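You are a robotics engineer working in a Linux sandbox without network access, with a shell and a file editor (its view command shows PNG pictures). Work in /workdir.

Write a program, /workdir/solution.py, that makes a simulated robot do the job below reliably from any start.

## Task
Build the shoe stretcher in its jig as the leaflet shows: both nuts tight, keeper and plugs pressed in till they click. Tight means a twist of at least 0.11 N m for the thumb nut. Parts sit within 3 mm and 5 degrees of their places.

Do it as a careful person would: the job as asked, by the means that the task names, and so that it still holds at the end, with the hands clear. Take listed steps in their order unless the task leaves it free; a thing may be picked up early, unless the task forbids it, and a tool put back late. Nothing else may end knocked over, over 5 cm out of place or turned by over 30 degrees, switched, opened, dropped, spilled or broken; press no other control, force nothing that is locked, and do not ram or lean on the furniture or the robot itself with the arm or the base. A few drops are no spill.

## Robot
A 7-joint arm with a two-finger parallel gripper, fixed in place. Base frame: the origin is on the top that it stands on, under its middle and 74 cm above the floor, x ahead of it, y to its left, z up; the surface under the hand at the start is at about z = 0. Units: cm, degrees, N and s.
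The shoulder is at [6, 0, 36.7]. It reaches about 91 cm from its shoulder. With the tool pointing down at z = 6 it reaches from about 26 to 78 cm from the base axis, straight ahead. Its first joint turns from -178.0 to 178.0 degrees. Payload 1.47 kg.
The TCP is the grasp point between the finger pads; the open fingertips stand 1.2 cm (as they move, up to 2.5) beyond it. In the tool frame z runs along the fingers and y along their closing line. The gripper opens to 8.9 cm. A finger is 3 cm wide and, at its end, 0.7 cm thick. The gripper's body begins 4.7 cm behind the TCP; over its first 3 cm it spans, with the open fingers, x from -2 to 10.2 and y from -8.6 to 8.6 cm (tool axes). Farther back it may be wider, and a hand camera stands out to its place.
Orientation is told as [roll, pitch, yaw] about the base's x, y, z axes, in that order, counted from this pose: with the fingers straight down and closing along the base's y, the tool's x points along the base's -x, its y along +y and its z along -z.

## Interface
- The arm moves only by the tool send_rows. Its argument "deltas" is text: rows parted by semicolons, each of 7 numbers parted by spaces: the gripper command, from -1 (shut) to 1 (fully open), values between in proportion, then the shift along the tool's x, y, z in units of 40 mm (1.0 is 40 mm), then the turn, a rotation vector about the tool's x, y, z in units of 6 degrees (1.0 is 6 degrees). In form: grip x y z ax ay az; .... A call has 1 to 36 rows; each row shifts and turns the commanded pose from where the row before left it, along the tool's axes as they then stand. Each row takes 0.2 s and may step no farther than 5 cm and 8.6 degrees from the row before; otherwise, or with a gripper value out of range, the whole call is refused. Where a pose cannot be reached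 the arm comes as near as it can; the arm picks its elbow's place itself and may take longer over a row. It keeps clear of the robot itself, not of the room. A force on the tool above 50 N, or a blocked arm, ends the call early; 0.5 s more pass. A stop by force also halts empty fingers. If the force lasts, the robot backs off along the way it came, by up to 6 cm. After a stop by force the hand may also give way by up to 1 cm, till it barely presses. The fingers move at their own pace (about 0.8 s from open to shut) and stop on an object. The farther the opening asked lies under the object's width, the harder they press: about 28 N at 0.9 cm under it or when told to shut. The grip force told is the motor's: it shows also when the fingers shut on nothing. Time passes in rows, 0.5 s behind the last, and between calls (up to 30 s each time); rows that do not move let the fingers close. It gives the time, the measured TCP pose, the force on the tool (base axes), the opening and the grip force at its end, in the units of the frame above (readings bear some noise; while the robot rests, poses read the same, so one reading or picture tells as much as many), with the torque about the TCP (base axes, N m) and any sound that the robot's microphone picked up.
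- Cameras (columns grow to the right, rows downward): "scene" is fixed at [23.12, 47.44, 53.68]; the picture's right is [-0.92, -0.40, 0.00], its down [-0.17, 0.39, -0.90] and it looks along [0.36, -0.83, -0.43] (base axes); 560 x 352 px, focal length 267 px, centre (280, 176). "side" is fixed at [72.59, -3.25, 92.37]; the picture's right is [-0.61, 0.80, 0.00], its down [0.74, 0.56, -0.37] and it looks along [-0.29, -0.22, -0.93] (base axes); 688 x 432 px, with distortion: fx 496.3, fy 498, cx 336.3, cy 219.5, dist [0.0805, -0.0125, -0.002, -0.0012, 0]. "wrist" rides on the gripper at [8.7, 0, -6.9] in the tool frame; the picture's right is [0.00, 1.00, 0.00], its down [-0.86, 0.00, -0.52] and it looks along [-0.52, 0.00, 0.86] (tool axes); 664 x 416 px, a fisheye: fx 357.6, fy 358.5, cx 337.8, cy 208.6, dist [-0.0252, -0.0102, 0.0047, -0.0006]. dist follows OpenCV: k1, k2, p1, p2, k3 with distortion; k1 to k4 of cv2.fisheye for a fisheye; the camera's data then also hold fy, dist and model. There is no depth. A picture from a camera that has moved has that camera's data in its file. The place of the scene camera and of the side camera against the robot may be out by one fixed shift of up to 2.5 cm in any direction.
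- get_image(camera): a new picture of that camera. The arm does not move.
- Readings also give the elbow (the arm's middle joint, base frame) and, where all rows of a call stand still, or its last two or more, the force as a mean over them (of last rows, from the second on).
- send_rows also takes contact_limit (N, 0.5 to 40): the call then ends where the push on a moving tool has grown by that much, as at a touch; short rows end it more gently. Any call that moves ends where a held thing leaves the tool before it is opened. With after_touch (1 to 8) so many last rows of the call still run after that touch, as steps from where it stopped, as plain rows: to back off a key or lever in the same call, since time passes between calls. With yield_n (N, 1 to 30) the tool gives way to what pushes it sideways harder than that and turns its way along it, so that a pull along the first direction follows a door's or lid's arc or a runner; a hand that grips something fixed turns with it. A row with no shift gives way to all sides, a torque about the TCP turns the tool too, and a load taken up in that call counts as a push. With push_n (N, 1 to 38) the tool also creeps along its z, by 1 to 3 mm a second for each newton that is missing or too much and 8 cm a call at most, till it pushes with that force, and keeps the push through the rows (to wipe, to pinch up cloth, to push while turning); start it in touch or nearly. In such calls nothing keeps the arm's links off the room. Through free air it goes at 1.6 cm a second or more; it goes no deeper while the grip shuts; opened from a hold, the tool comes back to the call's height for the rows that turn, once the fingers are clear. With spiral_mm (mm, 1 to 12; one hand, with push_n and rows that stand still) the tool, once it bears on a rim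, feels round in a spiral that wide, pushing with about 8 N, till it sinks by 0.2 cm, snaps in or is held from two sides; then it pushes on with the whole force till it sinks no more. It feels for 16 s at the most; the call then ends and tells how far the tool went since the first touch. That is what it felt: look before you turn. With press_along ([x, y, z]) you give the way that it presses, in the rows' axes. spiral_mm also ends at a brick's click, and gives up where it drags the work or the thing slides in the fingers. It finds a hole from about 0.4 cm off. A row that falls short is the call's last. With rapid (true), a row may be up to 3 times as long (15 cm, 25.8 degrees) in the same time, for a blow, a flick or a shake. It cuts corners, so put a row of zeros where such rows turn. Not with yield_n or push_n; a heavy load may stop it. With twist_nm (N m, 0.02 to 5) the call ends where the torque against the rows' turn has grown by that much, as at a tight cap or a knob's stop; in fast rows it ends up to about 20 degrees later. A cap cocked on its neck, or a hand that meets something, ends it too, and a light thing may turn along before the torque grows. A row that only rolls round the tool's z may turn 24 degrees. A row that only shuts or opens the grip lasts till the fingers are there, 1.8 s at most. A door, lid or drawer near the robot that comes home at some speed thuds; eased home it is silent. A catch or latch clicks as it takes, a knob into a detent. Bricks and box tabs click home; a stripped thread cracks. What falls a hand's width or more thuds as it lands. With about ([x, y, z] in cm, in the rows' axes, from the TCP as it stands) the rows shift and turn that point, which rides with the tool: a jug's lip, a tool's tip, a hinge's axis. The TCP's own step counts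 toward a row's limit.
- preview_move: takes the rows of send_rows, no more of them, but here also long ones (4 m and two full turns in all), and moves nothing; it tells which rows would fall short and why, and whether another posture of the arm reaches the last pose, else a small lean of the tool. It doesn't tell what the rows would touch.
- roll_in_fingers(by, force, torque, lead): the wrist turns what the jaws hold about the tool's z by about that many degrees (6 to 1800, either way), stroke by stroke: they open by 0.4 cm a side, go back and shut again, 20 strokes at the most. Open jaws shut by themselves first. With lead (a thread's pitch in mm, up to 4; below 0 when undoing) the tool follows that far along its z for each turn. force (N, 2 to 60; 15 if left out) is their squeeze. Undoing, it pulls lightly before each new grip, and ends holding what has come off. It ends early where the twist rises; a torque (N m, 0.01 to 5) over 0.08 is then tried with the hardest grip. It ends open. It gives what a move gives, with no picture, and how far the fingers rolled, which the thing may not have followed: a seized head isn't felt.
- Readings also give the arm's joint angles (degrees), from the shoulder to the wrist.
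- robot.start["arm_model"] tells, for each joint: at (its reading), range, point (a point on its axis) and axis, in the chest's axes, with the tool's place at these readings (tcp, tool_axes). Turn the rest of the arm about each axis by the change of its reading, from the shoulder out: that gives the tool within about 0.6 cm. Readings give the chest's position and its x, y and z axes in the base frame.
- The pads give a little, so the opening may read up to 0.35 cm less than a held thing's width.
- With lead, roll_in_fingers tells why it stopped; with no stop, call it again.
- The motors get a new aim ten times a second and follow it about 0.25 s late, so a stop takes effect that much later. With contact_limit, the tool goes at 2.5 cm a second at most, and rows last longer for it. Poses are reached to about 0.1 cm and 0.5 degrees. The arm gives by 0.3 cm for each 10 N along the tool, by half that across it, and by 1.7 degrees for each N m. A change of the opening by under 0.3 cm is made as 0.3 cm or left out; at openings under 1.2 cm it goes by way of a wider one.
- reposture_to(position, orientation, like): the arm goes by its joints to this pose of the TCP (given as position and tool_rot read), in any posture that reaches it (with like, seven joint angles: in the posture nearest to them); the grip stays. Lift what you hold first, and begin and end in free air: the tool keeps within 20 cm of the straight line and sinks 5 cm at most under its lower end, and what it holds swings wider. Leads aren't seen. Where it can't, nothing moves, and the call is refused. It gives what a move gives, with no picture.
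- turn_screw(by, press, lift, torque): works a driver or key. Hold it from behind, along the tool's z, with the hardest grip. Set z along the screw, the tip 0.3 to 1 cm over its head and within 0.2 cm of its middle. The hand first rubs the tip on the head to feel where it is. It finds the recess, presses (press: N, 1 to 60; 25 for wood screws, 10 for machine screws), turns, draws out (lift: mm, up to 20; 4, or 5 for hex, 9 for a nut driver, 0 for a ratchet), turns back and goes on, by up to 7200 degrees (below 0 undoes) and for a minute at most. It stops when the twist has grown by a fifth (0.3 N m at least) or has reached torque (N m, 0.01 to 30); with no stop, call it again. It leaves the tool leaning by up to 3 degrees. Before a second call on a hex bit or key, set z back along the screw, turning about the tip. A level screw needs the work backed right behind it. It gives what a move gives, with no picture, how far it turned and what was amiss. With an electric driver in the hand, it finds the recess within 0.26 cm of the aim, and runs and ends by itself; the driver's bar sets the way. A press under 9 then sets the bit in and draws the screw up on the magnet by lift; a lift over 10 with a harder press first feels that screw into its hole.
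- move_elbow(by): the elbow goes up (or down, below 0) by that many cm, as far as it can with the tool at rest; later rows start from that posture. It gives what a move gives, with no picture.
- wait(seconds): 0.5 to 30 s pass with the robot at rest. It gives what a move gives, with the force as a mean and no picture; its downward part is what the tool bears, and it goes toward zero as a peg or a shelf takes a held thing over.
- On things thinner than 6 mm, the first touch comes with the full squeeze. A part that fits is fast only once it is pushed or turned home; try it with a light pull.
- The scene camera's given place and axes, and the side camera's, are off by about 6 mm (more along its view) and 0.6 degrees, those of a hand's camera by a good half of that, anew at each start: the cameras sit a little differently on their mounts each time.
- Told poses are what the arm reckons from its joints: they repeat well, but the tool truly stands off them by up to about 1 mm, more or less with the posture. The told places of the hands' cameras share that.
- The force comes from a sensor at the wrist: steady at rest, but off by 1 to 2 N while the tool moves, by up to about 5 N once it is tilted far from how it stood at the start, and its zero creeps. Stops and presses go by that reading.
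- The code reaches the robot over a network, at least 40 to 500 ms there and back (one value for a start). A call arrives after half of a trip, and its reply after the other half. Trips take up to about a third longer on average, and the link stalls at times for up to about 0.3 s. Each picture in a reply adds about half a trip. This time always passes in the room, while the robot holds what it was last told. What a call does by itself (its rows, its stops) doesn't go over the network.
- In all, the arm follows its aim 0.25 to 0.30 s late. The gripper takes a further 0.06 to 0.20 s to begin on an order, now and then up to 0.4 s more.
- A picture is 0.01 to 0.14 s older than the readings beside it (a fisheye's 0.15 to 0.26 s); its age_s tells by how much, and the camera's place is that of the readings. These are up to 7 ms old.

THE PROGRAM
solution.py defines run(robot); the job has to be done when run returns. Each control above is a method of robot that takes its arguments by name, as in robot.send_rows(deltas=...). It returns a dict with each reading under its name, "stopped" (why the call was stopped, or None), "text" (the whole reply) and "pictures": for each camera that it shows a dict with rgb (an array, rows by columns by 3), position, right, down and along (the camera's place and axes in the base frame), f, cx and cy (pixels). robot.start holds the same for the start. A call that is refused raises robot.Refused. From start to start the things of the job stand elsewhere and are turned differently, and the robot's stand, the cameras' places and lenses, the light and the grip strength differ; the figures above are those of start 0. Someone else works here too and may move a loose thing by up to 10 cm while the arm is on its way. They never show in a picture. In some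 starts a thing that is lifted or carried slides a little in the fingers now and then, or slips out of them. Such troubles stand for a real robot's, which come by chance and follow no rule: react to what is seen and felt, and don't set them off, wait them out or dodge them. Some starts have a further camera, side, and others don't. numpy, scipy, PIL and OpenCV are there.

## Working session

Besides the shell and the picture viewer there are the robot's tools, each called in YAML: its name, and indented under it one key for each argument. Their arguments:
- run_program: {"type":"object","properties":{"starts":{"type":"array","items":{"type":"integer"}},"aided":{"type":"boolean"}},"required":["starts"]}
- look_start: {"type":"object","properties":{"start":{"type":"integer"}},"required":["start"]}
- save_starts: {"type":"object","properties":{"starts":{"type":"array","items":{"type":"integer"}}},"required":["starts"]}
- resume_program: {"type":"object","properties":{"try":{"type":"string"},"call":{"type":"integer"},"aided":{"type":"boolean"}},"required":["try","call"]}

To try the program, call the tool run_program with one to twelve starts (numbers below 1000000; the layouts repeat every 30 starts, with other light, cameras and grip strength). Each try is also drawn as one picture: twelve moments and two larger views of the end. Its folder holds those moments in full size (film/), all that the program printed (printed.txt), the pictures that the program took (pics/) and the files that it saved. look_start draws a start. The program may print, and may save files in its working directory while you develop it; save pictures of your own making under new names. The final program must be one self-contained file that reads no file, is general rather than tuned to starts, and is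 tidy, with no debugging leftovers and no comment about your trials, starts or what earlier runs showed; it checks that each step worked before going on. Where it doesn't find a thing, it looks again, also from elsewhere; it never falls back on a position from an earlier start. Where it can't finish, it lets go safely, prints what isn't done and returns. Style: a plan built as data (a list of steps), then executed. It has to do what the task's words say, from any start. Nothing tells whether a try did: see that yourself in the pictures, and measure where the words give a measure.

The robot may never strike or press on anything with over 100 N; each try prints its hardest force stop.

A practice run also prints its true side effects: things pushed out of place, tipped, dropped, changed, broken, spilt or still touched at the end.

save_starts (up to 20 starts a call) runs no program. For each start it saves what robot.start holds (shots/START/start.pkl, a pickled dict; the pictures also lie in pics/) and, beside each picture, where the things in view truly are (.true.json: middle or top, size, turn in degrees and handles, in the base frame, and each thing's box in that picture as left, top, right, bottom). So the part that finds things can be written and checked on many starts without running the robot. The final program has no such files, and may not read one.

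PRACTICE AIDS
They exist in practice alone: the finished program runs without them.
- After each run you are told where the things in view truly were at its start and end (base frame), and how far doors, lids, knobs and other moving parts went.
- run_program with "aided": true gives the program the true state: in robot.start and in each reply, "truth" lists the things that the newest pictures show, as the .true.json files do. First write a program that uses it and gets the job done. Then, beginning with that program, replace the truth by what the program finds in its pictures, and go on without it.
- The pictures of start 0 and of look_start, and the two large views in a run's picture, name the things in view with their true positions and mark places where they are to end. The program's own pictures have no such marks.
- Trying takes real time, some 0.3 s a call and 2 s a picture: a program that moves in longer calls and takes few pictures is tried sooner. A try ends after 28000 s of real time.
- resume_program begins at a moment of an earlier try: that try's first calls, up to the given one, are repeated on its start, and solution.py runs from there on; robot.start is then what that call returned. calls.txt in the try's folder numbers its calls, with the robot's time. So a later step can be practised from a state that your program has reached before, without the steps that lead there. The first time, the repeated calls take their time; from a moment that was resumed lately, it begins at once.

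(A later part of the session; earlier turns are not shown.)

```bash
cd /workdir/dev; ./sm 033 | sed -n '/start81/,/start82/p' | cut -c1-200; grep -n "jig moved" ../runs/033_start81/log.txt | head -30; grep -n "fit heel\|in hand\|spiral\|touch\|check\|TROUBLE" ../runs/033_start81/log.txt | sed -n 1,75p | cut -c1-210
```

```text
== 033_start81
Ltoe#13: ASIDE(plug t0) T0.07 ASIDE(plug t0) T-0.02 !!the toe half is no longer where it was 
Ltoe#69: l15/15 T0.12 | chk [0.03, -0.14, 0.21] a0.77
Rtoe#94: l5/5 T0.11 | chk [0.13, -0.07, 0.2] a0.82
heel block#118: ASIDE(block t0) T-0.04 ASIDE(spindle t0) T0.08 !!the heel block is no longer where it was 
heel block#168: l25/25 T0.58 SP[0.28, -0.06, -0.08] !!the heel block is not home | chk [0.17, 0.27, 0.17] a0.91
heel block#208: l35/35 T0.58 SP[0.14, 0.29, 0.05] !!the heel block is not home | chk [0.37, 0.32, 0.11] a0.98
heel block#244: NUDGE l35/35 T0.58 SP[0.49, 0.26, 0.14] !!the heel block is not home | chk [0.48, 0.2, 0.1] a0.99
heel block#280: ASIDE(block t0) T0.21 !!the heel block is no longer where it was 
heel block#312: l35/35 T0.60 SP[0.22, 0.28, 0.34] !!the heel block is not home | chk [0.31, 0.26, 0.17] a0.97
heel block#348: l35/35 T0.59 SP[-0.7, 0.64, 0.68] T0.38 SP[0.24, 0.26, 0.07] !!the heel block is not home | chk [0.26, 0.14, 0.11] a0.99
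heel block#390: NUDGE ASIDE(block t0) T0.11 !!the heel block is no longer where it was 
heel block#421: l35/35 T0.61 SP[0.26, 0.21, -0.02] | chk [0.16, -0.0, 0.02] a0.93
spindle#444: l21/21 HAND[-0.17, -0.04, -0.14] t12 T0.14 | chk [0.05, -0.15, 0.08] a0.52
keeper#469: l30/30 HAND[-0.09, -0.2, 0.0] t1 T0.20 1N noclick -0.18 PRESS T0.30 16N* | chk [0.16, 0.12, 0.08] a0.86
toe link#503: l10/10 HAND[0.01, 0.01, 0.24] t0 T1.79>1.47 T2.02>1.51 !!the toe link is not home | chk [-0.04, -0.13, 0.97] a0.61
toe link#556: gone(link) gone(link) !!no toe link to be found 
toe link#667: gone(plug) gone(link) gone(link) gone(link) l9/10 T0.50 | chk [0.0, -0.05, 0.11] a0.47
Lnut#745: l5/5 T0.46 r720 r720 r688! r1! | chk [-0.03, 0.05, 0.17] a0.73
Rnut#782: l5/5 HAND[-0.19, 0.04, -0.07] t0 T0.45 r720 r720 r720 r1! r1! | chk [-0.06, 0.02, 0.13] a0.70
LinstepP#819: l15/15 T0.92>0.49 @[0.05, 0.1] 15N noclick -0.04 PRESS T0.30 8N* | chk [0.08, -0.01, 0.18] a0.85
RinstepP#860: l20/20 T0.89>0.60 @[0.07, 0.07] 16N noclick -0.11 PRESS T0.26 10N* | chk [0.14, -0.0, 0.17] a0.83
LfrontP#903: l10/10 T0.79>0.61 @[0.12, -0.02] 22N noclick -0.07 PRESS T0.33 9N* | chk [0.13, -0.0, 0.16] a0.79
RfrontP#948: l15/15 T0.80>0.61 @[0.08, 0.03] 9N* | chk [0.12, -0.03, 0.11] a0.75
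end calls 983 views 248 clock 2640 cpu 362
== 033_start82
6:  jig moved [-0.22  0.17] 0.33
11:  jig moved [ 0.01 -0.02] -0.17
92:    jig moved [-0.05  0.04] -0.08
117:    jig moved [-0.09  0.02] 0.15
216:    jig moved [ 0.05 -0.29] 0.01
252:    jig moved [-0.21 -0.1 ] 0.0
289:    jig moved [0.04 0.04] -0.02
373:    jig moved [0.03 0.01] 0.0
409:    jig moved [-0.04 -0.02] 0.01
419:    jig moved [0.06 0.06] -0.06
504:    jig moved [-0.01 -0.02] 0.0
42:      touch True [ 0.06 -0.1   0.32]
56:      touch True [ 0.01 -0.    0.23]
69:    TROUBLE the toe half is no longer where it was
70:  TROUBLE the toe half is no longer where it was
91:    in hand  TRUE toe half d[-0.12  0.15  0.1 ] dyaw -0.2 tilt 0
95:    touch True [-0.05 -0.02  0.37]
96:  > check  left toe half [call 87, t 194]
116:    in hand  TRUE toe half d[-0.17  0.05  0.09] dyaw 0.1 tilt 0
120:    touch True [ 0.05 -0.01  0.36]
121:  > check  right toe half [call 113, t 245]
151:      fit heel block (v32) moved [-0.01  0.04 -0.01] [-0.   -0.01 -0.05] agreed 1.00 -> [20.81  1.42 -0.01] y170.3 t0.0 T heel block d[-0.04 -0.01 -0.03] dyaw 0.5 tilt 0
155:      touch True [ 0.07 -0.    0.21]
178:      touch True [-0.09  0.03  0.33]
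188:    fit heel block (v40) moved [ 0. -0.  0.] [0. 0. 0.] agreed 0.00 -> [29.67  4.21  0.  ] y164.7 t0.0 T heel block d[-0.08 -0.07 -0.02] dyaw -0.0 tilt 0
189:    TROUBLE the heel block is no longer where it was
190:  TROUBLE the heel block is no longer where it was
209:    fit heel block (v45) moved [ 0. -0.  0.] [ 0.  0. -0.] agreed 0.00 -> [29.71  4.27  0.  ] y164.8 t0.0 T heel block d[-0.02 -0.05 -0.02] dyaw 0.0 tilt 0
213:    fit heel block (v46) moved [-0.05 -0.05  0.09] [ 0.03 -0.01  0.02] agreed 0.77 -> [-12.83  -0.02   3.31] y0.0 t0.2 T heel block d[-0.03 -0.04  0.08] dyaw -0.8 tilt 0
214:    fit heel block (v46) moved [-0.12 -0.13  0.05] [-0.53  0.54  0.02] agreed 0.75 -> [-12.82  -0.16   3.27] y0.0 t0.9 T heel block d[-0.1  -0.12  0.04] dyaw -0.8 tilt 0
215:    in hand  TRUE heel block d[-0.03 -0.04  0.08] dyaw -0.8 tilt 0
219:    touch True [0.04 0.   0.83]
220:    #188 send_rows {'push_n': 8, 'spiral_mm': 3.5} p[19.46, 17.76, 4.46] q[ 34  18  13 154  -2  33   8] F[6.5, -7.3, 6.8] M[0.01, 0.02, 0.57] w5.41  {'the tool went since the first touch': [0.05, 0.1, -0.09
221:    spiral [ 0.28 -0.06 -0.08]
222:  > check  heel block [call 190, t 467]
225:    fit heel block (v47, v48) moved [0.18 0.31 0.18] [ 0.49 -0.53 -1.18] agreed 0.99 -> [-12.87   0.38   1.38] y-1.2 t0.7 T heel block d[0.04 0.07 0.15] dyaw 1.1 tilt 0
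228:    fit heel block (v47, v48, v49, v50) moved [0.17 0.27 0.17] [ 0.38 -0.41 -0.96] agreed 0.91 -> [-12.85   0.34   1.37] y-1.0 t0.6 T heel block d[0.04 0.03 0.14] dyaw 1.3 tilt 0
229:    TROUBLE the heel block is not home
230:  TROUBLE the heel block is not home
245:    fit heel block (v57) moved [0. 0. 0.] [0. 0. 0.] agreed 0.00 -> [-12.83   0.31   1.37] y-1.8 t0.4 T heel block d[ 0.03 -0.    0.14] dyaw 0.4 tilt 0
249:    fit heel block (v58) moved [-0.04 -0.03 -0.07] [-0.1   0.15  0.04] agreed 0.71 -> [-12.8   -0.03   3.24] y0.0 t0.1 T heel block d[-0.08 -0.05  0.02] dyaw 0.3 tilt 0
250:    fit heel block (v58) moved [-0.09 -0.11 -0.04] [-1.79  1.78 -0.01] agreed 0.76 -> [-12.78  -0.21   3.28] y-0.0 t2.3 T heel block d[-0.12 -0.12  0.05] dyaw 0.2 tilt 0
251:    in hand  TRUE heel block d[-0.08 -0.05  0.02] dyaw 0.3 tilt 0
255:    touch True [0.12 0.09 0.83]
256:    #224 send_rows {'push_n': 8, 'spiral_mm': 3.5} p[19.17, 17.63, 4.58] q[ 34  24  14 145  -5  46   8] F[-0.3, -0.7, 0.1] M[0.01, 0.0, 0.03] w5.41 stopped in row 15: it sank and bears again, or is held fro
257:    spiral [0.14 0.29 0.05]
258:  > check  heel block [call 226, t 538]
261:    fit heel block (v59, v60) moved [0.36 0.29 0.09] [ 0.16 -0.14  1.66] agreed 1.00 -> [-12.72   0.46   1.29] y1.7 t0.2 T heel block d[ 0.01 -0.07  0.06] dyaw -0.1 tilt 0
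264:    fit heel block (v59, v60, v61, v62) moved [0.37 0.32 0.11] [ 0.15 -0.14  1.41] agreed 0.98 -> [-12.74   0.49   1.31] y1.4 t0.2 T heel block d[ 0.02 -0.03  0.09] dyaw -0.3 tilt 0
265:    TROUBLE the heel block is not home
266:  TROUBLE the heel block is not home
282:    fit heel block (v69) moved [0. 0. 0.] [0. 0. 0.] agreed 0.00 -> [-12.77   0.5    1.33] y1.6 t0.3 T heel block d[ 0.01 -0.    0.1 ] dyaw -0.2 tilt 0
286:    fit heel block (v70) moved [-0.04 -0.03 -0.03] [-0.06  0.1   0.02] agreed 0.76 -> [-12.76  -0.07   3.2 ] y0.0 t0.1 T heel block d[-0.07 -0.01  0.07] dyaw 0.3 tilt 0
287:    fit heel block (v70) moved [-0.04 -0.06  0.03] [-1.69  1.67 -0.  ] agreed 0.78 -> [-12.74  -0.17   3.26] y-0.0 t2.3 T heel block d[-0.08 -0.04  0.13] dyaw 0.2 tilt 0
288:    in hand  TRUE heel block d[-0.07 -0.01  0.07] dyaw 0.3 tilt 0
292:    touch True [0.04 0.05 0.83]
293:    #260 send_rows {'push_n': 8, 'spiral_mm': 3.5} p[19.32, 17.49, 4.67] q[ 33  23  14 147  -4  45   7] F[-0.6, -0.1, -0.4] M[-0.01, 0.0, 0.0] w5.41 stopped in row 15: it sank and bears again, or is held fr
294:    spiral [0.49 0.26 0.14]
295:  > check  heel block [call 262, t 604]
298:    fit heel block (v71, v72) moved [0.49 0.16 0.07] [ 0.4  -0.33  0.11] agreed 1.00 -> [-12.55   0.48   1.27] y0.1 t0.5 T heel block d[-0.   -0.15  0.05] dyaw 0.3 tilt 0
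301:    fit heel block (v71, v72, v73, v74) moved [0.48 0.2  0.1 ] [ 0.42 -0.36  0.17] agreed 0.99 -> [-12.58   0.5    1.3 ] y0.2 t0.6 T heel block d[-0.02 -0.11  0.08] dyaw 0.4 tilt 0
302:    TROUBLE the heel block is not home
303:  TROUBLE the heel block is not home
334:      fit heel block (v81) moved [ 0.06  0.08 -0.03] [-0.01  0.02  0.09] agreed 0.99 -> [-12.64   0.67   1.36] y-0.1 t0.5 T heel block d[0.06 0.05 0.14] dyaw 0.1 tilt 0
338:      touch True [-0.02 -0.09  0.46]
346:    fit heel block (v84) moved [0. 0. 0.] [0. 0. 0.] agreed 0.00 -> [-26.69  17.82   0.  ] y45.6 t0.0 T heel block d[-0.02 -0.16 -0.02] dyaw 0.9 tilt 0
347:    TROUBLE the heel block is no longer where it was
348:  TROUBLE the heel block is no longer where it was
366:    fit heel block (v89) moved [0. 0. 0.] [0. 0. 0.] agreed 0.00 -> [-26.76  17.94   0.31] y45.4 t0.3 T heel block d[ 0.01 -0.04  0.29] dyaw 0.7 tilt 0
370:    fit heel block (v90) moved [-0.01 -0.   -0.2 ] [-0.13  0.16  0.03] agreed 0.74 -> [-12.82  -0.11   3.09] y0.1 t0.6 T heel block d[ 0.02 -0.04  0.06] dyaw 0.3 tilt 1
371:    fit heel block (v90) moved [-0.08 -0.1  -0.23] [-0.74  0.72 -0.02] agreed 0.79 -> [-12.8   -0.26   3.05] y0.1 t1.4 T heel block d[-0.06 -0.13  0.03] dyaw 0.3 tilt 1
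372:    in hand  TRUE heel block d[ 0.02 -0.04  0.06] dyaw 0.3 tilt 1
376:    touch True [-0.02  0.05  0.85]
377:    #328 send_rows {'push_n': 8, 'spiral_mm': 3.5} p[19.1, 17.55, 4.87] q[ 40  22   9 147  -2  45   4] F[-0.5, 0.6, -0.3] M[-0.06, 0.01, 0.0] w5.41 stopped in row 15: it sank and bears again, or is held fro
378:    spiral [0.22 0.28 0.34]
379:  > check  heel block [call 330, t 764]
382:    fit heel block (v91, v92) moved [0.33 0.28 0.2 ] [-0.03  0.03  2.26] agreed 0.97 -> [-12.74   0.42   1.4 ] y2.3 t0.0 T heel block d[ 0.06 -0.03  0.17] dyaw -0.5 tilt 0
385:    fit heel block (v91, v92, v93, v94) moved [0.31 0.26 0.17] [ 0.28 -0.27  2.36] agreed 0.97 -> [-12.74   0.41   1.37] y2.4 t0.4 T heel block d[ 0.04 -0.05  0.15] dyaw -0.4 tilt 0
386:    TROUBLE the heel block is not home
387:  TROUBLE the heel block is not home
402:    fit heel block (v101) moved [0. 0. 0.] [0. 0. 0.] agreed 0.00 -> [-12.75   0.39   1.32] y2.2 t0.3 T heel block d[ 0.02 -0.06  0.09] dyaw -0.6 tilt 0
406:    fit heel block (v102) moved [-0.06 -0.06 -0.02] [-0.07  0.12  0.03] agreed 0.76 -> [-12.81  -0.09   3.34] y0.1 t0.4 T heel block d[-0.03 -0.04  0.11] dyaw 0.4 tilt 1
407:    fit heel block (v102) moved [-0.07 -0.08  0.03] [-1.47  1.47  0.01] agreed 0.78 -> [-12.8   -0.19   3.39] y0.1 t2.4 T heel block d[-0.04 -0.06  0.16] dyaw 0.3 tilt 1
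408:    in hand  TRUE heel block d[-0.03 -0.04  0.11] dyaw 0.4 tilt 1
412:    touch True [0.02 0.06 0.84]
413:    #364 send_rows {'push_n': 8, 'spiral_mm': 3.5} p[18.21, 17.92, 5.21] q[ 39  22  11 147  -1  45   5] F[-1.2, -3.2, 9.2] M[-0.01, 0.07, 0.06] w5.41  {'the tool went since the first touch': [-0.75, 0.56, 0
```

```bash
cd /workdir/dev; cat src/30_jig.py; sed -n 1,125p src/45_find.py
```

```text
# ---------------------------------------------------------------- the jig, and the camera's mount

JIG_TOP, POCKET_FLOOR = 1.6, 1.2
JIG_GREEN = np.array([82, 125, 102])
JIG_OUTLINE = np.array([(-17, -6), (17, -6), (17, 6), (-17, 6)], float)
TOE_POCKET = np.array([(-1.57, 0.82), (15.05, 0.82), (15.02, 1.36), (14.25, 2.64), (13.52, 3.34), (12.46, 3.94),
                       (11.42, 4.27), (10.44, 4.45), (8.82, 4.57), (7.26, 4.54), (2.24, 3.99), (-1.57, 3.56)])
HEEL_POCKET = np.array([(-10.02, -2.77), (-10.02, 2.77), (-12.7, 2.77), (-13.46, 2.62), (-14.1, 2.35), (-14.9, 1.65),
                        (-15.3, 1.02), (-15.52, 0), (-15.3, -1.02), (-14.9, -1.65), (-14.1, -2.35), (-13.46, -2.62),
                        (-12.7, -2.77)])
POCKETS = [TOE_POCKET, TOE_POCKET[::-1] * (1, -1), HEEL_POCKET]


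def along_polygon(polygon, step):
    """Points on a counter-clockwise polygon, with their tangents and outward normals, at z = 0."""
    points, tangents = [], []
    for a, b in zip(polygon, np.roll(polygon, -1, 0)):
        count = max(1, int(np.linalg.norm(b - a) / step))
        points += [a + (b - a) * (k + 0.5) / count for k in range(count)]
        tangents += [unit(b - a)] * count
    points, tangents = (np.c_[np.array(v), np.zeros(len(v))] for v in (points, tangents))
    return points, tangents, np.cross(tangents, Z)


JIG_EDGES = [np.concatenate(v) for v in zip(along_polygon(JIG_OUTLINE, 0.4),
                                            *(along_polygon(p[::-1], 0.4) for p in POCKETS))]


def spot_jig(views):
    """The jig's rough pose, by matching its green top in the pictures; None if they don't show it."""
    scale, corner = 1.5, np.array([-40.0, -90.0])
    grid = np.stack(np.meshgrid(np.arange(220), np.arange(270)), -1) / scale + corner
    grid = np.concatenate([grid, np.full(grid.shape[:2] + (1,), JIG_TOP)], -1)
    votes, seen = 0.0, 1e-3
    for view in views:
        pixels = view.project(grid)
        clear = view.read(view.clear, pixels)
        votes = votes + clear * view.read(np.float32(view.green > 0.065 * view.rgb.sum(2) + 2), pixels)
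        seen = seen + clear
    green = np.float32(np.where(seen > 0.5, 2 * votes / seen - 1, 0))
    best = (0.0, None)
    for yaw in rad(np.arange(0, 360, 3)):
        kernel = np.zeros((65, 65), np.float32)
        for polygon, value in [(JIG_OUTLINE * (1.12, 1.35), -1), (JIG_OUTLINE, 1)] + [(p, -1) for p in POCKETS]:
            corners = polygon @ turn(Z * yaw)[:2, :2].T * scale + 32
            cv2.fillPoly(kernel, [np.int32(corners * 16)], value, shift=4)
        kernel = np.where(kernel > 0, 0.5 / (kernel > 0).sum(), 0.5 * kernel / (kernel < 0).sum())
        _, score, _, (col, row) = cv2.minMaxLoc(cv2.filter2D(green, -1, np.float32(kernel), borderType=cv2.BORDER_CONSTANT))
        if score > best[0]:
            best = score, flat(*grid[row, col, :2], 0, yaw)
    return best[1] if best[0] > 0.55 else None


def fit_jig(views, jig, reaches, mount=None):
    """Fits the jig's pose to its edges in the pictures; and with it the camera's mount, in place, if that is given."""
    points, tangents, outward = JIG_EDGES
    points = points + Z * JIG_TOP
    state = np.r_[jig[:2, 3], yaw_of(jig)]
    usual, spread = state, np.array([0.3, 0.3, 0.003])
    if mount is not None:
        state = np.r_[state, mount[:3, 3] - CAMERA_MOUNT[:3, 3], turn_of(CAMERA_MOUNT[:3, :3].T @ mount[:3, :3])]
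        usual, spread = np.r_[usual, np.zeros(6)], np.r_[9, 9, 9, [0.35] * 3, [rad(0.35)] * 3]

    def placed(values):
        if mount is not None:
            mount[:] = pose(CAMERA_MOUNT[:3, 3] + values[3:6], CAMERA_MOUNT[:3, :3] @ turn(values[6:]))
        return flat(values[0], values[1], 0, values[2])

    def misses(values):
        T = placed(values)
        return np.concatenate([((view.project(apply(T, model)) - pixels) * normals).sum(1)
                               for view, model, pixels, normals in marks] + [3 * (values - usual) / spread])

    for reach in reaches:
        jig, marks = placed(state), []
        for view in views:
            world = apply(jig, points)
            pixels, normals = image_normals(view, world, tangents @ jig[:3, :3].T, outward @ jig[:3, :3].T)
            span = max(2.5, reach * view.focal[0] / np.linalg.norm(view.eye - jig[:3, 3]))
            offset, fall = steepest(view, view.green, pixels, normals, span)
            good = view.sees(world) & (fall > max(1.5, 0.4 * np.percentile(fall, 70)))
            marks.append((view, points[good], (pixels + offset[:, None] * normals)[good], normals[good]))
        state = least_squares(misses, state, loss='soft_l1', f_scale=0.4, x_scale='jac', max_nfev=12).x
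    return placed(state)


def calibrate(views, jig, lens):
    """Sets the camera's mount by the jig's edges and its gains by the jig's green; gives the jig's pose."""
    jig = fit_jig(views, jig, (1.3, 0.8, 0.4, 0.25, 0.15, 0.15), lens.mount)
    patch = apply(jig, box(np.arange(-9, -2, 0.7), np.arange(-5, 5.5), [JIG_TOP]))
    green = np.concatenate([view.read(view.rgb, view.project(patch))[view.sees(patch)] for view in views])
    lens.gains = np.float32(JIG_GREEN / np.median(green, 0))
    for view in views:
        view.cache.clear()
    return jig


# ---------------------------------------------------------------- fitting a shape to pictures

LOOSE = np.array([2.0, 2.0, 2.0, 0.5, 0.5, 0.5])


def spaced(corners, pixels, step, most=200):
    """Evenly spaced points on a convex outline, about `step` pixels apart, and its normals there in the picture."""
    sides = np.roll(pixels, -1, 0) - pixels
    lengths = np.linalg.norm(sides, axis=1)
    ends = np.cumsum(lengths)
    count = int(np.clip(ends[-1] / step, 10, most))
    at = (np.arange(count) + 0.5) * ends[-1] / count
    side = np.searchsorted(ends, at)
    share = (1 - (ends[side] - at) / lengths[side])[:, None]
    return corners[side] + share * (np.roll(corners, -1, 0)[side] - corners[side]), unit(sides[side, ::-1] * (1, -1))


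def outline(shape, T, view):
    """For each coloured piece: its colour, points of its outline that no other piece covers, and their normals."""
    hulls = []
    for piece, colour in shape.pieces:
        if colour:
            pixels = np.float32(view.project(apply(T, piece)))
            order = cv2.convexHull(pixels, returnPoints=False)[:, 0]
            hulls.append((piece[order], pixels[order], colour))
    for corners, own, colour in hulls:
        points, normals = spaced(corners, own, 2.5, 60)
        beyond = view.project(apply(T, points)) + 1.5 * normals
        free = view.sees(apply(T, points))
        for _, pixels, _ in hulls:
            outward = unit((np.roll(pixels, -1, 0) - pixels)[:, ::-1] * (1, -1))
            free &= ((beyond[:, None] - pixels) * outward).sum(2).max(1) > 0.5
        if free.any():
            yield colour, points[free], normals[free]


def edge_marks(shape, T, view, reach):
    """Outline points with the pixels where their edges are found, the normals there, and how clear each edge is."""
    span = max(2.0, round(reach * view.scale(apply(T, shape.centre))))
    steps = np.arange(-span - 2, span + 2.1, 0.5)
    for colour, points, normals in outline(shape, T, view):
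        pixels = view.project(apply(T, points))
        line = pixels[:, None] + steps[:, None] * normals[:, None]
        match, clear = view.read(view.layer(colour), line), view.read(view.clear, line)
        change = np.linalg.norm(ndimage.gaussian_filter1d(view.read(view.rgb, line), 1.4, axis=1, order=1, mode='nearest'), axis=2)
        border = np.maximum(match[:, :-8], match[:, 1:-7]) * (1 - 0.85 * match[:, 8:]) * clear[:, :-8] * clear[:, 8:]
        best = (np.sqrt(change[:, 4:-4]) * border * (1 - 0.3 * (steps[4:-4] / span) ** 2)).argmax(1)
        rows = np.arange(len(best))
        before, peak, after = (change[rows, best + 4 + k] for k in (-1, 0, 1))
        offset = steps[best + 4] + np.clip(0.25 * (before - after) / np.minimum(before - 2 * peak + after, -1e-3), -0.5, 0.5)
        yield points, pixels + offset[:, None] * normals, normals, border[rows, best] * np.minimum(1, peak / 2.5)


HOLE_CELL = 0.04
HOLE_RADII = np.hypot(*np.meshgrid(*[np.arange(-13, 14) * HOLE_CELL] * 2))
HOLE_DISC, HOLE_RIM = soft((0.29 - HOLE_RADII) / 0.015), soft((0.09 - abs(HOLE_RADII - 0.44)) / 0.015)
HOLE_FILTER = np.float32(HOLE_RIM / HOLE_RIM.sum() - HOLE_DISC / HOLE_DISC.sum())


def hole_marks(holes, T, view, reach):
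    """The same for holes: two marks for each, one across and one down the picture."""
    count = int(max(reach, 0.2) / HOLE_CELL)
    steps = np.arange(-count - 13, count + 14) * HOLE_CELL
    grid = np.stack(np.meshgrid(steps, steps, [0.0]), -1)[:, :, 0]
    for hole in holes:
        if unit(view.eye - apply(T, hole)) @ T[:3, 2] < 0.3 or not view.sees(apply(T, hole + ring(0.45, 0, 4))).all():
            continue
        patch = view.read(view.layer('bright'), view.project(apply(T, hole + grid)))
        depth = cv2.matchTemplate(patch - patch.mean(), HOLE_FILTER, cv2.TM_CCORR)
        likeness = cv2.matchTemplate(patch, HOLE_FILTER, cv2.TM_CCOEFF_NORMED)
        row, col = np.unravel_index((np.minimum(depth, 0.6) * np.maximum(likeness, 0))[1:-1, 1:-1].argmax(), (2 * count - 1,) * 2)
        near = likeness[row:row + 3, col:col + 3]
        fine = [np.clip(0.5 * (a - c) / min(a - 2 * b + c, -1e-6), -1, 1) for a, b, c in (near[1], near[:, 1])]
        found = view.project(apply(T, hole + np.r_[(np.array([col, row]) + fine + 1 - count) * HOLE_CELL, 0]))
        clarity = soft((depth[row + 1, col + 1] - 0.1) / 0.02) * soft((near[1, 1] - 0.62) / 0.04)
        yield np.array([hole, hole]), np.array([found, found]), np.eye(2), np.full(2, clarity)


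def fit(shape, T, views, spread=LOOSE, reaches=(0.6, 0.35, 0.2, 0.12), axes=np.eye(3)):
    """Refines a pose, held to the given one by `spread` along and about `axes`. Also gives the share of marks that agree."""
    start = T
    prior = np.kron(np.eye(2), axes.T) / np.asarray(spread)[:, None]
    agreed = 0.0
    for reach in reaches:
        centre, rows = apply(T, shape.centre), []
        for view in views:
            for marks, worth in ((list(edge_marks(shape, T, view, reach)), 16.0), (list(hole_marks(shape.holes, T, view, reach)), None)):
                if marks:
                    points, found, normals, clarity = (np.concatenate(part) for part in zip(*marks))
                    points = apply(T, points)
                    pixels = view.project(points)
                    slope = np.stack([((view.project(points + 0.01 * e) - pixels) * normals).sum(1) / 0.01 for e in np.eye(3)], 1)
                    weight = np.full(len(points), min(1.0, worth / len(points)) if worth else 2.0)
                    rows.append((np.c_[slope, np.cross(points - centre, slope)], ((found - pixels) * normals).sum(1), clarity,
                                 weight, np.full(len(points), view.scale(centre))))
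        if not rows:
            return T, 0.0
        J, miss, clarity, weight, scale = (np.concatenate(part) for part in zip(*rows))
        gone = np.r_[centre - apply(start, shape.centre), turn_of(T[:3, :3] @ start[:3, :3].T)]
        noise, step = np.hypot(0.35, 0.025 * scale), np.zeros(6)
        for tolerance in np.maximum(np.array([1.0, 0.6, 0.35, 0.25])[:, None] * reach * scale, 1.5 * noise):
            w = weight * clarity / noise ** 2 / (1 + ((miss - J @ step) / tolerance) ** 2) ** 1.5
            step = np.linalg.solve(J.T @ (J * w[:, None]) + prior.T @ prior, J.T @ (w * miss) - prior.T @ prior @ gone)
        T = pose(centre + step[:3], turn(step[3:])) @ shifted(T, -centre)
        agreed = np.average(np.minimum(1, 1.6 * clarity) * soft(6 - 2 * abs(miss - J @ step) / noise), weights=weight)
    return T, agreed


def likeness(shape, poses, views):
    """How well the pictures show a shape's sample colours and holes, for each pose."""
    score = 0.0
    for points, layer, weight in shape.samples + [(hole[None], 'spot', 2.0 / len(shape.holes)) for hole in shape.holes]:
        world = apply(poses, points)
        values = np.array([view.value(layer, world, np.nan) for view in views])
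        count = np.isfinite(values).sum(0)
        score = score + weight * ((np.nansum(values, 0) + 0.1) / (count + 0.3)).mean(-1)
    return score


def peaks(image, least, apart):
    """Pixels of the local maxima of an image, highest first."""
    rows, cols = np.nonzero((image >= cv2.dilate(image, np.ones((apart, apart), np.uint8))) & (image > least))
    return np.c_[cols, rows][np.argsort(-image[rows, cols])].astype(float)
```

```bash
cd /workdir/dev; for r in 031 032 033; do for f in ../runs/${r}_*/log.txt; do echo $(basename $(dirname $f)) $(grep "jig moved" $f | tail -n +3 | sed 's/ *jig moved//' | tr '\n' ' '); done; done
```

```text
031_start60 [ 0.05 -0.04] -0.06 [-0.02 -0.03] -0.01 [ 0.05 -0.04] 0.02
031_start61 [-0.01 -0.03] -0.07 [-0.1 -0.01] -0.04 [0.02 0.03] 0.03 [0.05 0.03] 0.03 [-0.04 -0.04] -0.05 [0.06 0. ] 0.01
031_start62 [-0.09 -0. ] 0.11 [-0.07 0.02] 0.05 [0.18 0.06] -0.06
031_start63 [-0.04 0.08] 0.11 [-0.06 0.03] 0.13 [ 0.18 -0.11] -0.06
031_start64 [0.02 0.1 ] 0.0 [ 0. -0.02] 0.0 [-0.02 -0.08] -0.01
031_start65 [0.05 0.03] -0.02 [0.04 0.01] 0.0 [-0.05 -0.01] 0.13
031_start66 [-0.09 -0.12] -0.01 [-0.07 -0.08] 0.02 [0.13 0.16] 0.05
031_start67 [ 0.01 -0.13] 0.12 [-0.02 0.26] 0.09 [ 0.22 -0.28] -0.02
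031_start68 [0.03 0.04] 0.04 [0.01 0.02] 0.02 [-0.09 -0.07] 0.0
031_start69 [0.13 0.06] -0.1 [-0.08 -0.07] 0.01 [-0.06 -0.03] 0.04
032_start70 [-0.02 0.01] -0.01 [0.01 0.08] 0.06 [-0.02 -0.02] 0.01
032_start71 [0.03 0.08] -0.27 [-0.08 -0.01] 0.12 [-0.02 -0.01] -0.01
032_start72 [0.08 0.08] -0.08 [-0.06 -0. ] 0.0 [-0. -0.01] 0.01
032_start73 [-0.05 -0.02] -0.06 [-0.05 -0.01] -0.03 [ 0.03 -0. ] -0.01
032_start74 [ 0.05 -0.15] -0.0 [-0.05 0.1 ] -0.0 [-0.04 0.2 ] 0.0
032_start75 [-0.02 -0.04] -0.12 [-0.04 -0. ] -0.02 [0.02 0.05] 0.01
032_start76 [-0.05 0.16] -0.04 [ 0.14 -0.12] 0.1 [-0.07 0.15] -0.02
032_start77 [-0. 0.07] -0.13 [-0.03 0.01] 0.08 [-0.05 -0.06] -0.0
032_start78 [-0.2 0.02] 0.01 [ 0.09 -0.02] 0.0 [0.02 0.04] -0.01
032_start79 [-0.1 0.07] 0.02 [0.03 0. ] -0.0 [ 0.14 -0.07] -0.02
033_start80 [-0.13 -0.14] -0.01 [0.02 0.01] 0.01 [0.05 0.01] -0.01
033_start81 [-0.05 0.04] -0.08 [-0.09 0.02] 0.15 [ 0.05 -0.29] 0.01 [-0.21 -0.1 ] 0.0 [0.04 0.04] -0.02 [0.03 0.01] 0.0 [-0.04 -0.02] 0.01 [0.06 0.06] -0.06 [-0.01 -0.02] 0.0
033_start82 [ 0.12 -0.14] -0.0 [ 0.01 -0.01] 0.03 [0. 0.15] 0.0
033_start83 [-0.04 -0.04] 0.02 [-0.01 0.04] -0.04 [-0.05 -0.02] 0.01
033_start84 [-0.01 0. ] -0.02 [-0.01 0.01] -0.05 [-0.05 -0.03] 0.01
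033_start85 [-0. -0.02] -0.01 [0. 0.02] -0.09 [-0.05 0.02] 0.02
033_start86 [ 0.02 -0.04] 0.01 [-0.08 0.07] -0.02 [ 0.09 -0.04] 0.0
033_start87 [ 0.04 -0.05] 0.06 [-0.04 0.05] -0.02 [ 0.1 -0.07] -0.0
033_start88 [-0.02 -0.07] -0.12 [0.1 0.06] 0.01 [ 0.11 -0.07] 0.03
033_start89 [-0.03 -0.08] 0.02 [0. 0.04] 0.01 [0.13 0.12] 0.0
```

```bash
cd /workdir/dev; ./sm 029 030 031 032 033 2>/dev/null | grep "^toe link" | cut -c1-150; sed -n '/> do  toe link/,$p' ../runs/033_start81/log.txt | grep -v "view [0-9]* q\|reposture" | sed -n 18,75p | cut -c1-200
```

```text
toe link#269: l10/10 T0.31 | chk [0.06, -0.06, -0.05] a0.48
toe link#304: l0/0 T0.03 | chk [0.05, 0.01, -0.01] a0.51
toe link#267: !!a part slipped out of the fingers 
toe link#285: l0/0 T0.38 | chk [0.11, 0.04, -0.01] a0.63
toe link#173: l0/0 T0.42 | chk [0.02, 0.1, -0.09] a0.48
toe link#207: l0/0 T0.32 | chk [0.08, 0.0, -0.02] a0.57
toe link#194: l0/0 HAND[-0.07, -0.01, 0.18] t0 T0.32 | chk [0.18, 0.02, 0.01] a0.57
toe link#207: l0/0 T0.33 | chk [0.1, -0.08, 0.04] a0.64
toe link#150: l0/0 T0.32 | chk [0.04, -0.01, -0.19] a0.48
toe link#203: l0/0 HAND[0.25, 0.11, 0.26] t0 T1.87>1.76 T1.74>1.73 T1.75>1.75 T0.26 | chk [-0.03, 0.19, 0.26] a0.45
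toe link#294: l0/0 T0.34 | chk [-0.02, 0.06, 0.0] a0.59
toe link#165: l0/0 T1.55>1.53 T0.40 | chk [-0.1, -0.01, -0.05] a0.48
toe link#219: l0/0 T1.72>0.79 | chk [-0.05, 0.06, -0.02] a0.51
toe link#231: l5/5 FORCE50#247 T0.48 | chk [0.11, -0.03, 0.05] a0.48
toe link#173: l0/0 T0.02 | chk [-0.0, -0.03, 0.13] a0.65
toe link#184: l0/0 T0.32 | chk [0.01, -0.01, -0.03] a0.52
toe link#200: !!the hand has met something on its way 
toe link#214: gone(link) l0/0 T0.41 | chk [0.01, 0.06, -0.11] a0.57
toe link#214: !!the fingers missed the toe link 
toe link#231: !!the fingers do not come down round the toe link 
toe link#249: !!the fingers do not come down round the toe link 
toe link#264: ASIDE(link t0) T-0.03 !!the fingers missed the toe link 
toe link#300: l0/0 T0.00 | chk [-0.02, -0.04, -0.01] a0.54
toe link#177: l0/0 T0.24 | chk [0.02, 0.05, 0.0] a0.60
toe link#173: l5/5 T0.52 | chk [-0.01, -0.03, -0.05] a0.53
toe link#186: !!the fingers missed the toe link 
toe link#203: ASIDE(link t44) T-0.03 l0/0 T1.43>0.65 | chk [-0.01, -0.05, 0.09] a0.69
toe link#243: l0/0 T0.31 | chk [-0.05, 0.03, 0.07] a0.47
toe link#191: l0/0 T0.09 | chk [0.04, 0.05, -0.02] a0.65
toe link#211: l5/5 T0.37 | chk [-0.06, 0.03, -0.06] a0.53
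toe link#169: l0/0 T1.39>1.37 T0.33 | chk [0.05, -0.2, -0.0] a0.61
toe link#238: l0/0 HAND[-0.07, 0.09, 0.25] t0 T1.80>1.72 T1.70>0.72 | chk [0.05, -0.07, 0.08] a0.63
toe link#194: l0/0 T1.61>1.50 T1.51>1.49 T1.67>1.58 T1.60>1.57 T0.28 | chk [0.07, 0.02, -0.05] a0.55
toe link#205: l0/0 FORCE50#221 T0.30 | chk [-0.02, -0.05, -0.02] a0.64
toe link#224: l0/0 T0.24 | chk [-0.03, -0.09, 0.0] a0.65
toe link#174: l0/0 T0.34 | chk [-0.01, -0.19, 0.09] a0.47
toe link#236: l0/0 T0.07 | chk [0.05, -0.03, -0.01] a0.50
toe link#209: l0/0 T0.01 | chk [0.02, -0.01, 0.07] a0.48
toe link#182: l5/5 T1.66>0.73 | chk [-0.02, -0.06, -0.05] a0.67
toe link#273: l0/0 T0.36 | chk [-0.1, -0.06, -0.12] a0.61
toe link#176: l0/0 T1.59>0.61 | chk [0.03, 0.01, -0.07] a0.50
toe link#227: l5/5 T1.34>0.62 | chk [-0.08, -0.06, -0.14] a0.62
toe link#170: l0/0 T0.32 | chk [-0.04, 0.01, 0.0] a0.65
toe link#181: l0/0 T1.55>0.79 | chk [0.01, 0.0, 0.14] a0.55
toe link#160: l7/5 HAND[0.04, 0.12, 0.2] t7 T0.42 | chk [-0.01, -0.08, 0.05] a0.50
toe link#186: l5/5 T0.33 | chk [-0.01, 0.09, 0.03] a0.50
toe link#503: l10/10 HAND[0.01, 0.01, 0.24] t0 T1.79>1.47 T2.02>1.51 !!the toe link is not home | chk [-0.04, -0.13, 0.97] a0.61
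toe link#556: gone(link) gone(link) !!no toe link to be found 
toe link#667: gone(plug) gone(link) gone(link) gone(link) l9/10 T0.50 | chk [0.0, -0.05, 0.11] a0.47
toe link#244: l0/0 T1.44>0.69 | chk [0.08, 0.04, 0.03] a0.60
toe link#162: l0/0 T1.53>0.80 | chk [-0.01, 0.04, -0.04] a0.49
toe link#203: l0/0 T0.30 | chk [-0.01, 0.05, -0.03] a0.49
toe link#219: l0/0 T0.32 | chk [0.02, 0.05, -0.15] a0.64
toe link#169: l5/5 T0.42 | chk [0.06, 0.09, 0.06] a0.49
toe link#176: l0/0 T0.31 | chk [0.01, 0.04, -0.06] a0.63
toe link#168: !!the fingers missed the toe link 
toe link#186: ASIDE(link t0) T0.09 l0/0 T-0.03 | chk [0.08, 0.04, 0.02] a0.52
toe link#188: l5/5 T0.40 | chk [0.08, -0.03, -0.06] a0.62
    touch True [-0.02  0.06  2.04]
    leaned 9 N [-0.02  0.02  1.47]
    #529 send_rows {'contact_limit': 8} p[36.29, -1.1, 8.68] q[ 27   9 -25 155  -8  25 -34] F[-0.1, -0.1, -0.7] M[-0.01, 0.01, -0.04] w1.79  
    #530 send_rows {'contact_limit': 3.0} p[36.32, -1.09, 8.48] q[ 27  10 -25 154  -8  25 -34] F[-0.5, 0.0, -0.1] M[0.01, 0.0, -0.03] w1.79 stopped in row 3: TOUCH 
    touch True [ 0.03 -0.07  2.27]
    leaned 10 N [ 0.13 -0.05  1.51]
  > check  toe link [call 537, t 1214]
    fit toe half (v142, v143) moved [0.06 0.08 0.22] [-0.    0.   -0.29] agreed 0.56 -> [6.79 3.   1.42] y0.1 t0.0 T toe half d[-0.05 -0.05  0.17] dyaw 0.3 tilt 0
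    fit toe half (v142, v143) moved [0.07 0.04 0.18] [ 0.    0.   -0.12] agreed 0.49 -> [ 6.85 -2.44  1.38] y-0.2 t0.0 T toe half d[-0.05 -0.04  0.13] dyaw -0.0 tilt 0
    fit toe link (v142, v143) moved [-0.03 -0.1   0.99] [15.11 -8.27 -1.96] agreed 0.62 -> [12.4   0.24  4.98] y179.4 t17.2 T toe link d[-0.04 -0.01  0.17] dyaw 177.6 tilt 17
    fit toe half (v142, v143, v144, v145) moved [ 0.02 -0.    0.22] [-0.   -0.   -0.03] agreed 0.61 -> [6.81 3.01 1.42] y0.1 t0.0 T toe half d[-0.03 -0.05  0.17] dyaw 0.3 tilt 0
    fit toe half (v142, v143, v144, v145) moved [ 0.01 -0.    0.18] [0.   0.   0.07] agreed 0.51 -> [ 6.85 -2.44  1.38] y-0.1 t0.0 T toe half d[-0.04 -0.04  0.13] dyaw 0.1 tilt 0
    fit toe link (v142, v143, v144, v145) moved [-0.04 -0.13  0.97] [14.76 -7.67 -0.99] agreed 0.61 -> [12.43  0.23  4.96] y-179.8 t16.6 T toe link d[-0.03 -0.04  0.15] dyaw 178.4 tilt 17
    TROUBLE the toe link is not home
  TROUBLE the toe link is not home
> recover  [call 546, t 1230]
  notice_small - <thumb nut [14.03 -8.91  0.61] y101.2 t90.0 s0.73>
  notice_small - <thumb nut [14.03 10.18  1.52] y102.4 t90.0 s0.78>
  notice_small + <thumb nut [14.03 -9.06  0.54] y29.3 t90.2 s0.82>  TRUE thumb nut d[-0.01  0.06  0.04] dyaw -139.5 tilt 0
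  notice_small + <thumb nut [14.3   8.75  1.68] y-70.8 t90.1 s0.75>  TRUE thumb nut d[-0.22 -0.14  0.38] dyaw -111.6 tilt 0
  notice_small - <thumb nut [14.3   8.75  1.68] y-70.8 t90.1 s0.75>
  notice_small + <thumb nut [13.86 10.01  1.49] y-62.7 t89.9 s0.73>  TRUE thumb nut d[-0.02  0.16  0.19] dyaw -103.6 tilt 0
> do  toe link [call 556, t 1255]
  notice_small + <spacer [36.9  12.17  0.18] y54.9 t0.0 s0.96>  TRUE sanding sleeve d[ 4.87  7.73 -1.65] dyaw 55.1 tilt 0
  notice_small + <thumb nut [-7.83 12.22  2.02] y45.8 t0.1 s0.49>  TRUE bunion plug d[  0.08 -10.91   0.72] dyaw -113.0 tilt 0
  notice_small + <toe link [-13.99  20.99   2.3 ] y121.3 t0.0 s0.79>  TRUE bunion plug d[ 1.89 -0.34  0.7 ] dyaw -37.5 tilt 0
  > inspect  <toe link [-13.99  20.99   2.3 ] y121.3 t0.0 s0.79> [call 577, t 1320]
    notice_small - <plug [-16.24  20.62   1.49] y-55.6 t51.0 s0.64>
    notice_small + <plug [-15.6   19.93   1.01] y41.0 t0.0 s0.88>  TRUE bunion plug d[0.   0.05 0.21] dyaw -117.8 tilt 0
  < inspect False <toe link [-13.99  20.99   2.3 ] y121.3 t0.0 s0.79> TRUE bunion plug d[ 1.89 -0.34  0.7 ] dyaw -37.5 tilt 0
  notice_small + <plug [11.77 -0.27  4.36] y-49.0 t93.0 s0.49>  TRUE toe link d[-0.75  1.12 -0.69] dyaw -50.9 tilt 17
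  notice_small + <plug [ 5.9  -0.49  3.98] y-143.4 t93.0 s0.46>  TRUE toe half d[1.64 1.86 0.53] dyaw -143.2 tilt 0
  notice_small + <plug [4.07 0.24 1.88] y-0.3 t51.0 s0.43>  TRUE toe half d[ 0.43  3.26 -0.89] dyaw -0.1 tilt 0
  notice_small + <plug [-16.38  20.     0.45] y146.0 t51.0 s0.72>  TRUE bunion plug d[-0.65  1.41 -0.72] dyaw -12.8 tilt 0
  notice_small + <knurled nut [46.48  1.6   0.16] y47.1 t0.0 s0.76>  TRUE rubber drum d[-0.48  1.08 -1.64] dyaw 47.3 tilt 0
  notice_small + <toe link [-14.15  21.38   2.3 ] y133.3 t0.0 s0.77>  TRUE bunion plug d[2.05 0.05 0.7 ] dyaw -25.5 tilt 0
  > inspect  <toe link [-14.15  21.38   2.3 ] y133.3 t0.0 s0.77> [call 649, t 1524]
    notice_small - <plug [-15.6   19.93   1.01] y41.0 t0.0 s0.88>
    notice_small - <plug [-16.38  20.     0.45] y146.0 t51.0 s0.72>
    notice_small + <plug [-15.54  19.92   1.  ] y45.0 t0.1 s0.86>  TRUE bunion plug d[0.04 0.   0.2 ] dyaw -113.8 tilt 0
  < inspect False <toe link [-14.15  21.38   2.3 ] y133.3 t0.0 s0.77> TRUE bunion plug d[2.05 0.05 0.7 ] dyaw -25.5 tilt 0
  > adopt  toe link [call 659, t 1551]
    fit toe half (v183, v184, v185) moved [ 0.   -0.04  0.2 ] [-0.   -0.    0.18] agreed 0.53 -> [6.84 2.99 1.4 ] y0.3 t0.0 T toe half d[-0.02 -0.09  0.15] dyaw 0.5 tilt 0
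    fit toe half (v183, v184, v185) moved [ 0.01 -0.02  0.17] [0.   0.   0.27] agreed 0.49 -> [ 6.87 -2.44  1.37] y0.2 t0.0 T toe half d[-0.03 -0.07  0.12] dyaw 0.3 tilt 0
    fit toe link (v183, v184, v185) moved [-0.03 -0.11  0.97] [19.43 -4.06  0.66] agreed 0.71 -> [12.42  0.26  4.96] y2.6 t19.9 T toe link d[-0.   -0.03  0.15] dyaw 0.8 tilt 17
  TROUBLE no toe link to be found
> recover  [call 666, t 1576]
> do  toe link [call 667, t 1577]
  > inspect  <plug [11.77 -0.27  4.36] y-49.0 t93.0 s0.49> [call 667, t 1577]
    notice_small - <plug [ 5.9  -0.49  3.98] y-143.4 t93.0 s0.46>
  < inspect False <plug [11.77 -0.27  4.36] y-49.0 t93.0 s0.49> TRUE toe link d[-0.75  1.12 -0.69] dyaw -50.9 tilt 17
  notice_small + <toe link [-14.31  21.79   1.9 ] y143.0 t0.0 s0.94>  TRUE bunion plug d[2.23 0.46 0.3 ] dyaw -15.8 tilt 0
  > inspect  <toe link [-14.31  21.79   1.9 ] y143.0 t0.0 s0.94> [call 692, t 1652]
    notice_small - <plug [-15.54  19.92   1.  ] y45.0 t0.1 s0.86>
    notice_small + <plug [-15.57  19.92   0.96] y43.2 t0.1 s0.85>  TRUE bunion plug d[0.02 0.02 0.16] dyaw -115.7 tilt 0
  < inspect False <toe link [-14.31  21.79   1.9 ] y143.0 t0.0 s0.94> TRUE bunion plug d[2.23 0.46 0.3 ] dyaw -15.8 tilt 0
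  notice_small + <toe link [15.82 -0.26  1.38] y166.8 t0.1 s0.69>  TRUE toe link d[ 2.06 -2.73 -3.42] dyaw 164.9 tilt 17
  notice_small + <toe link [15.68 -1.77  1.39] y176.5 t0.0 s0.46>  TRUE toe link d[ 0.89 -3.69 -3.41] dyaw 174.6 tilt 17
```

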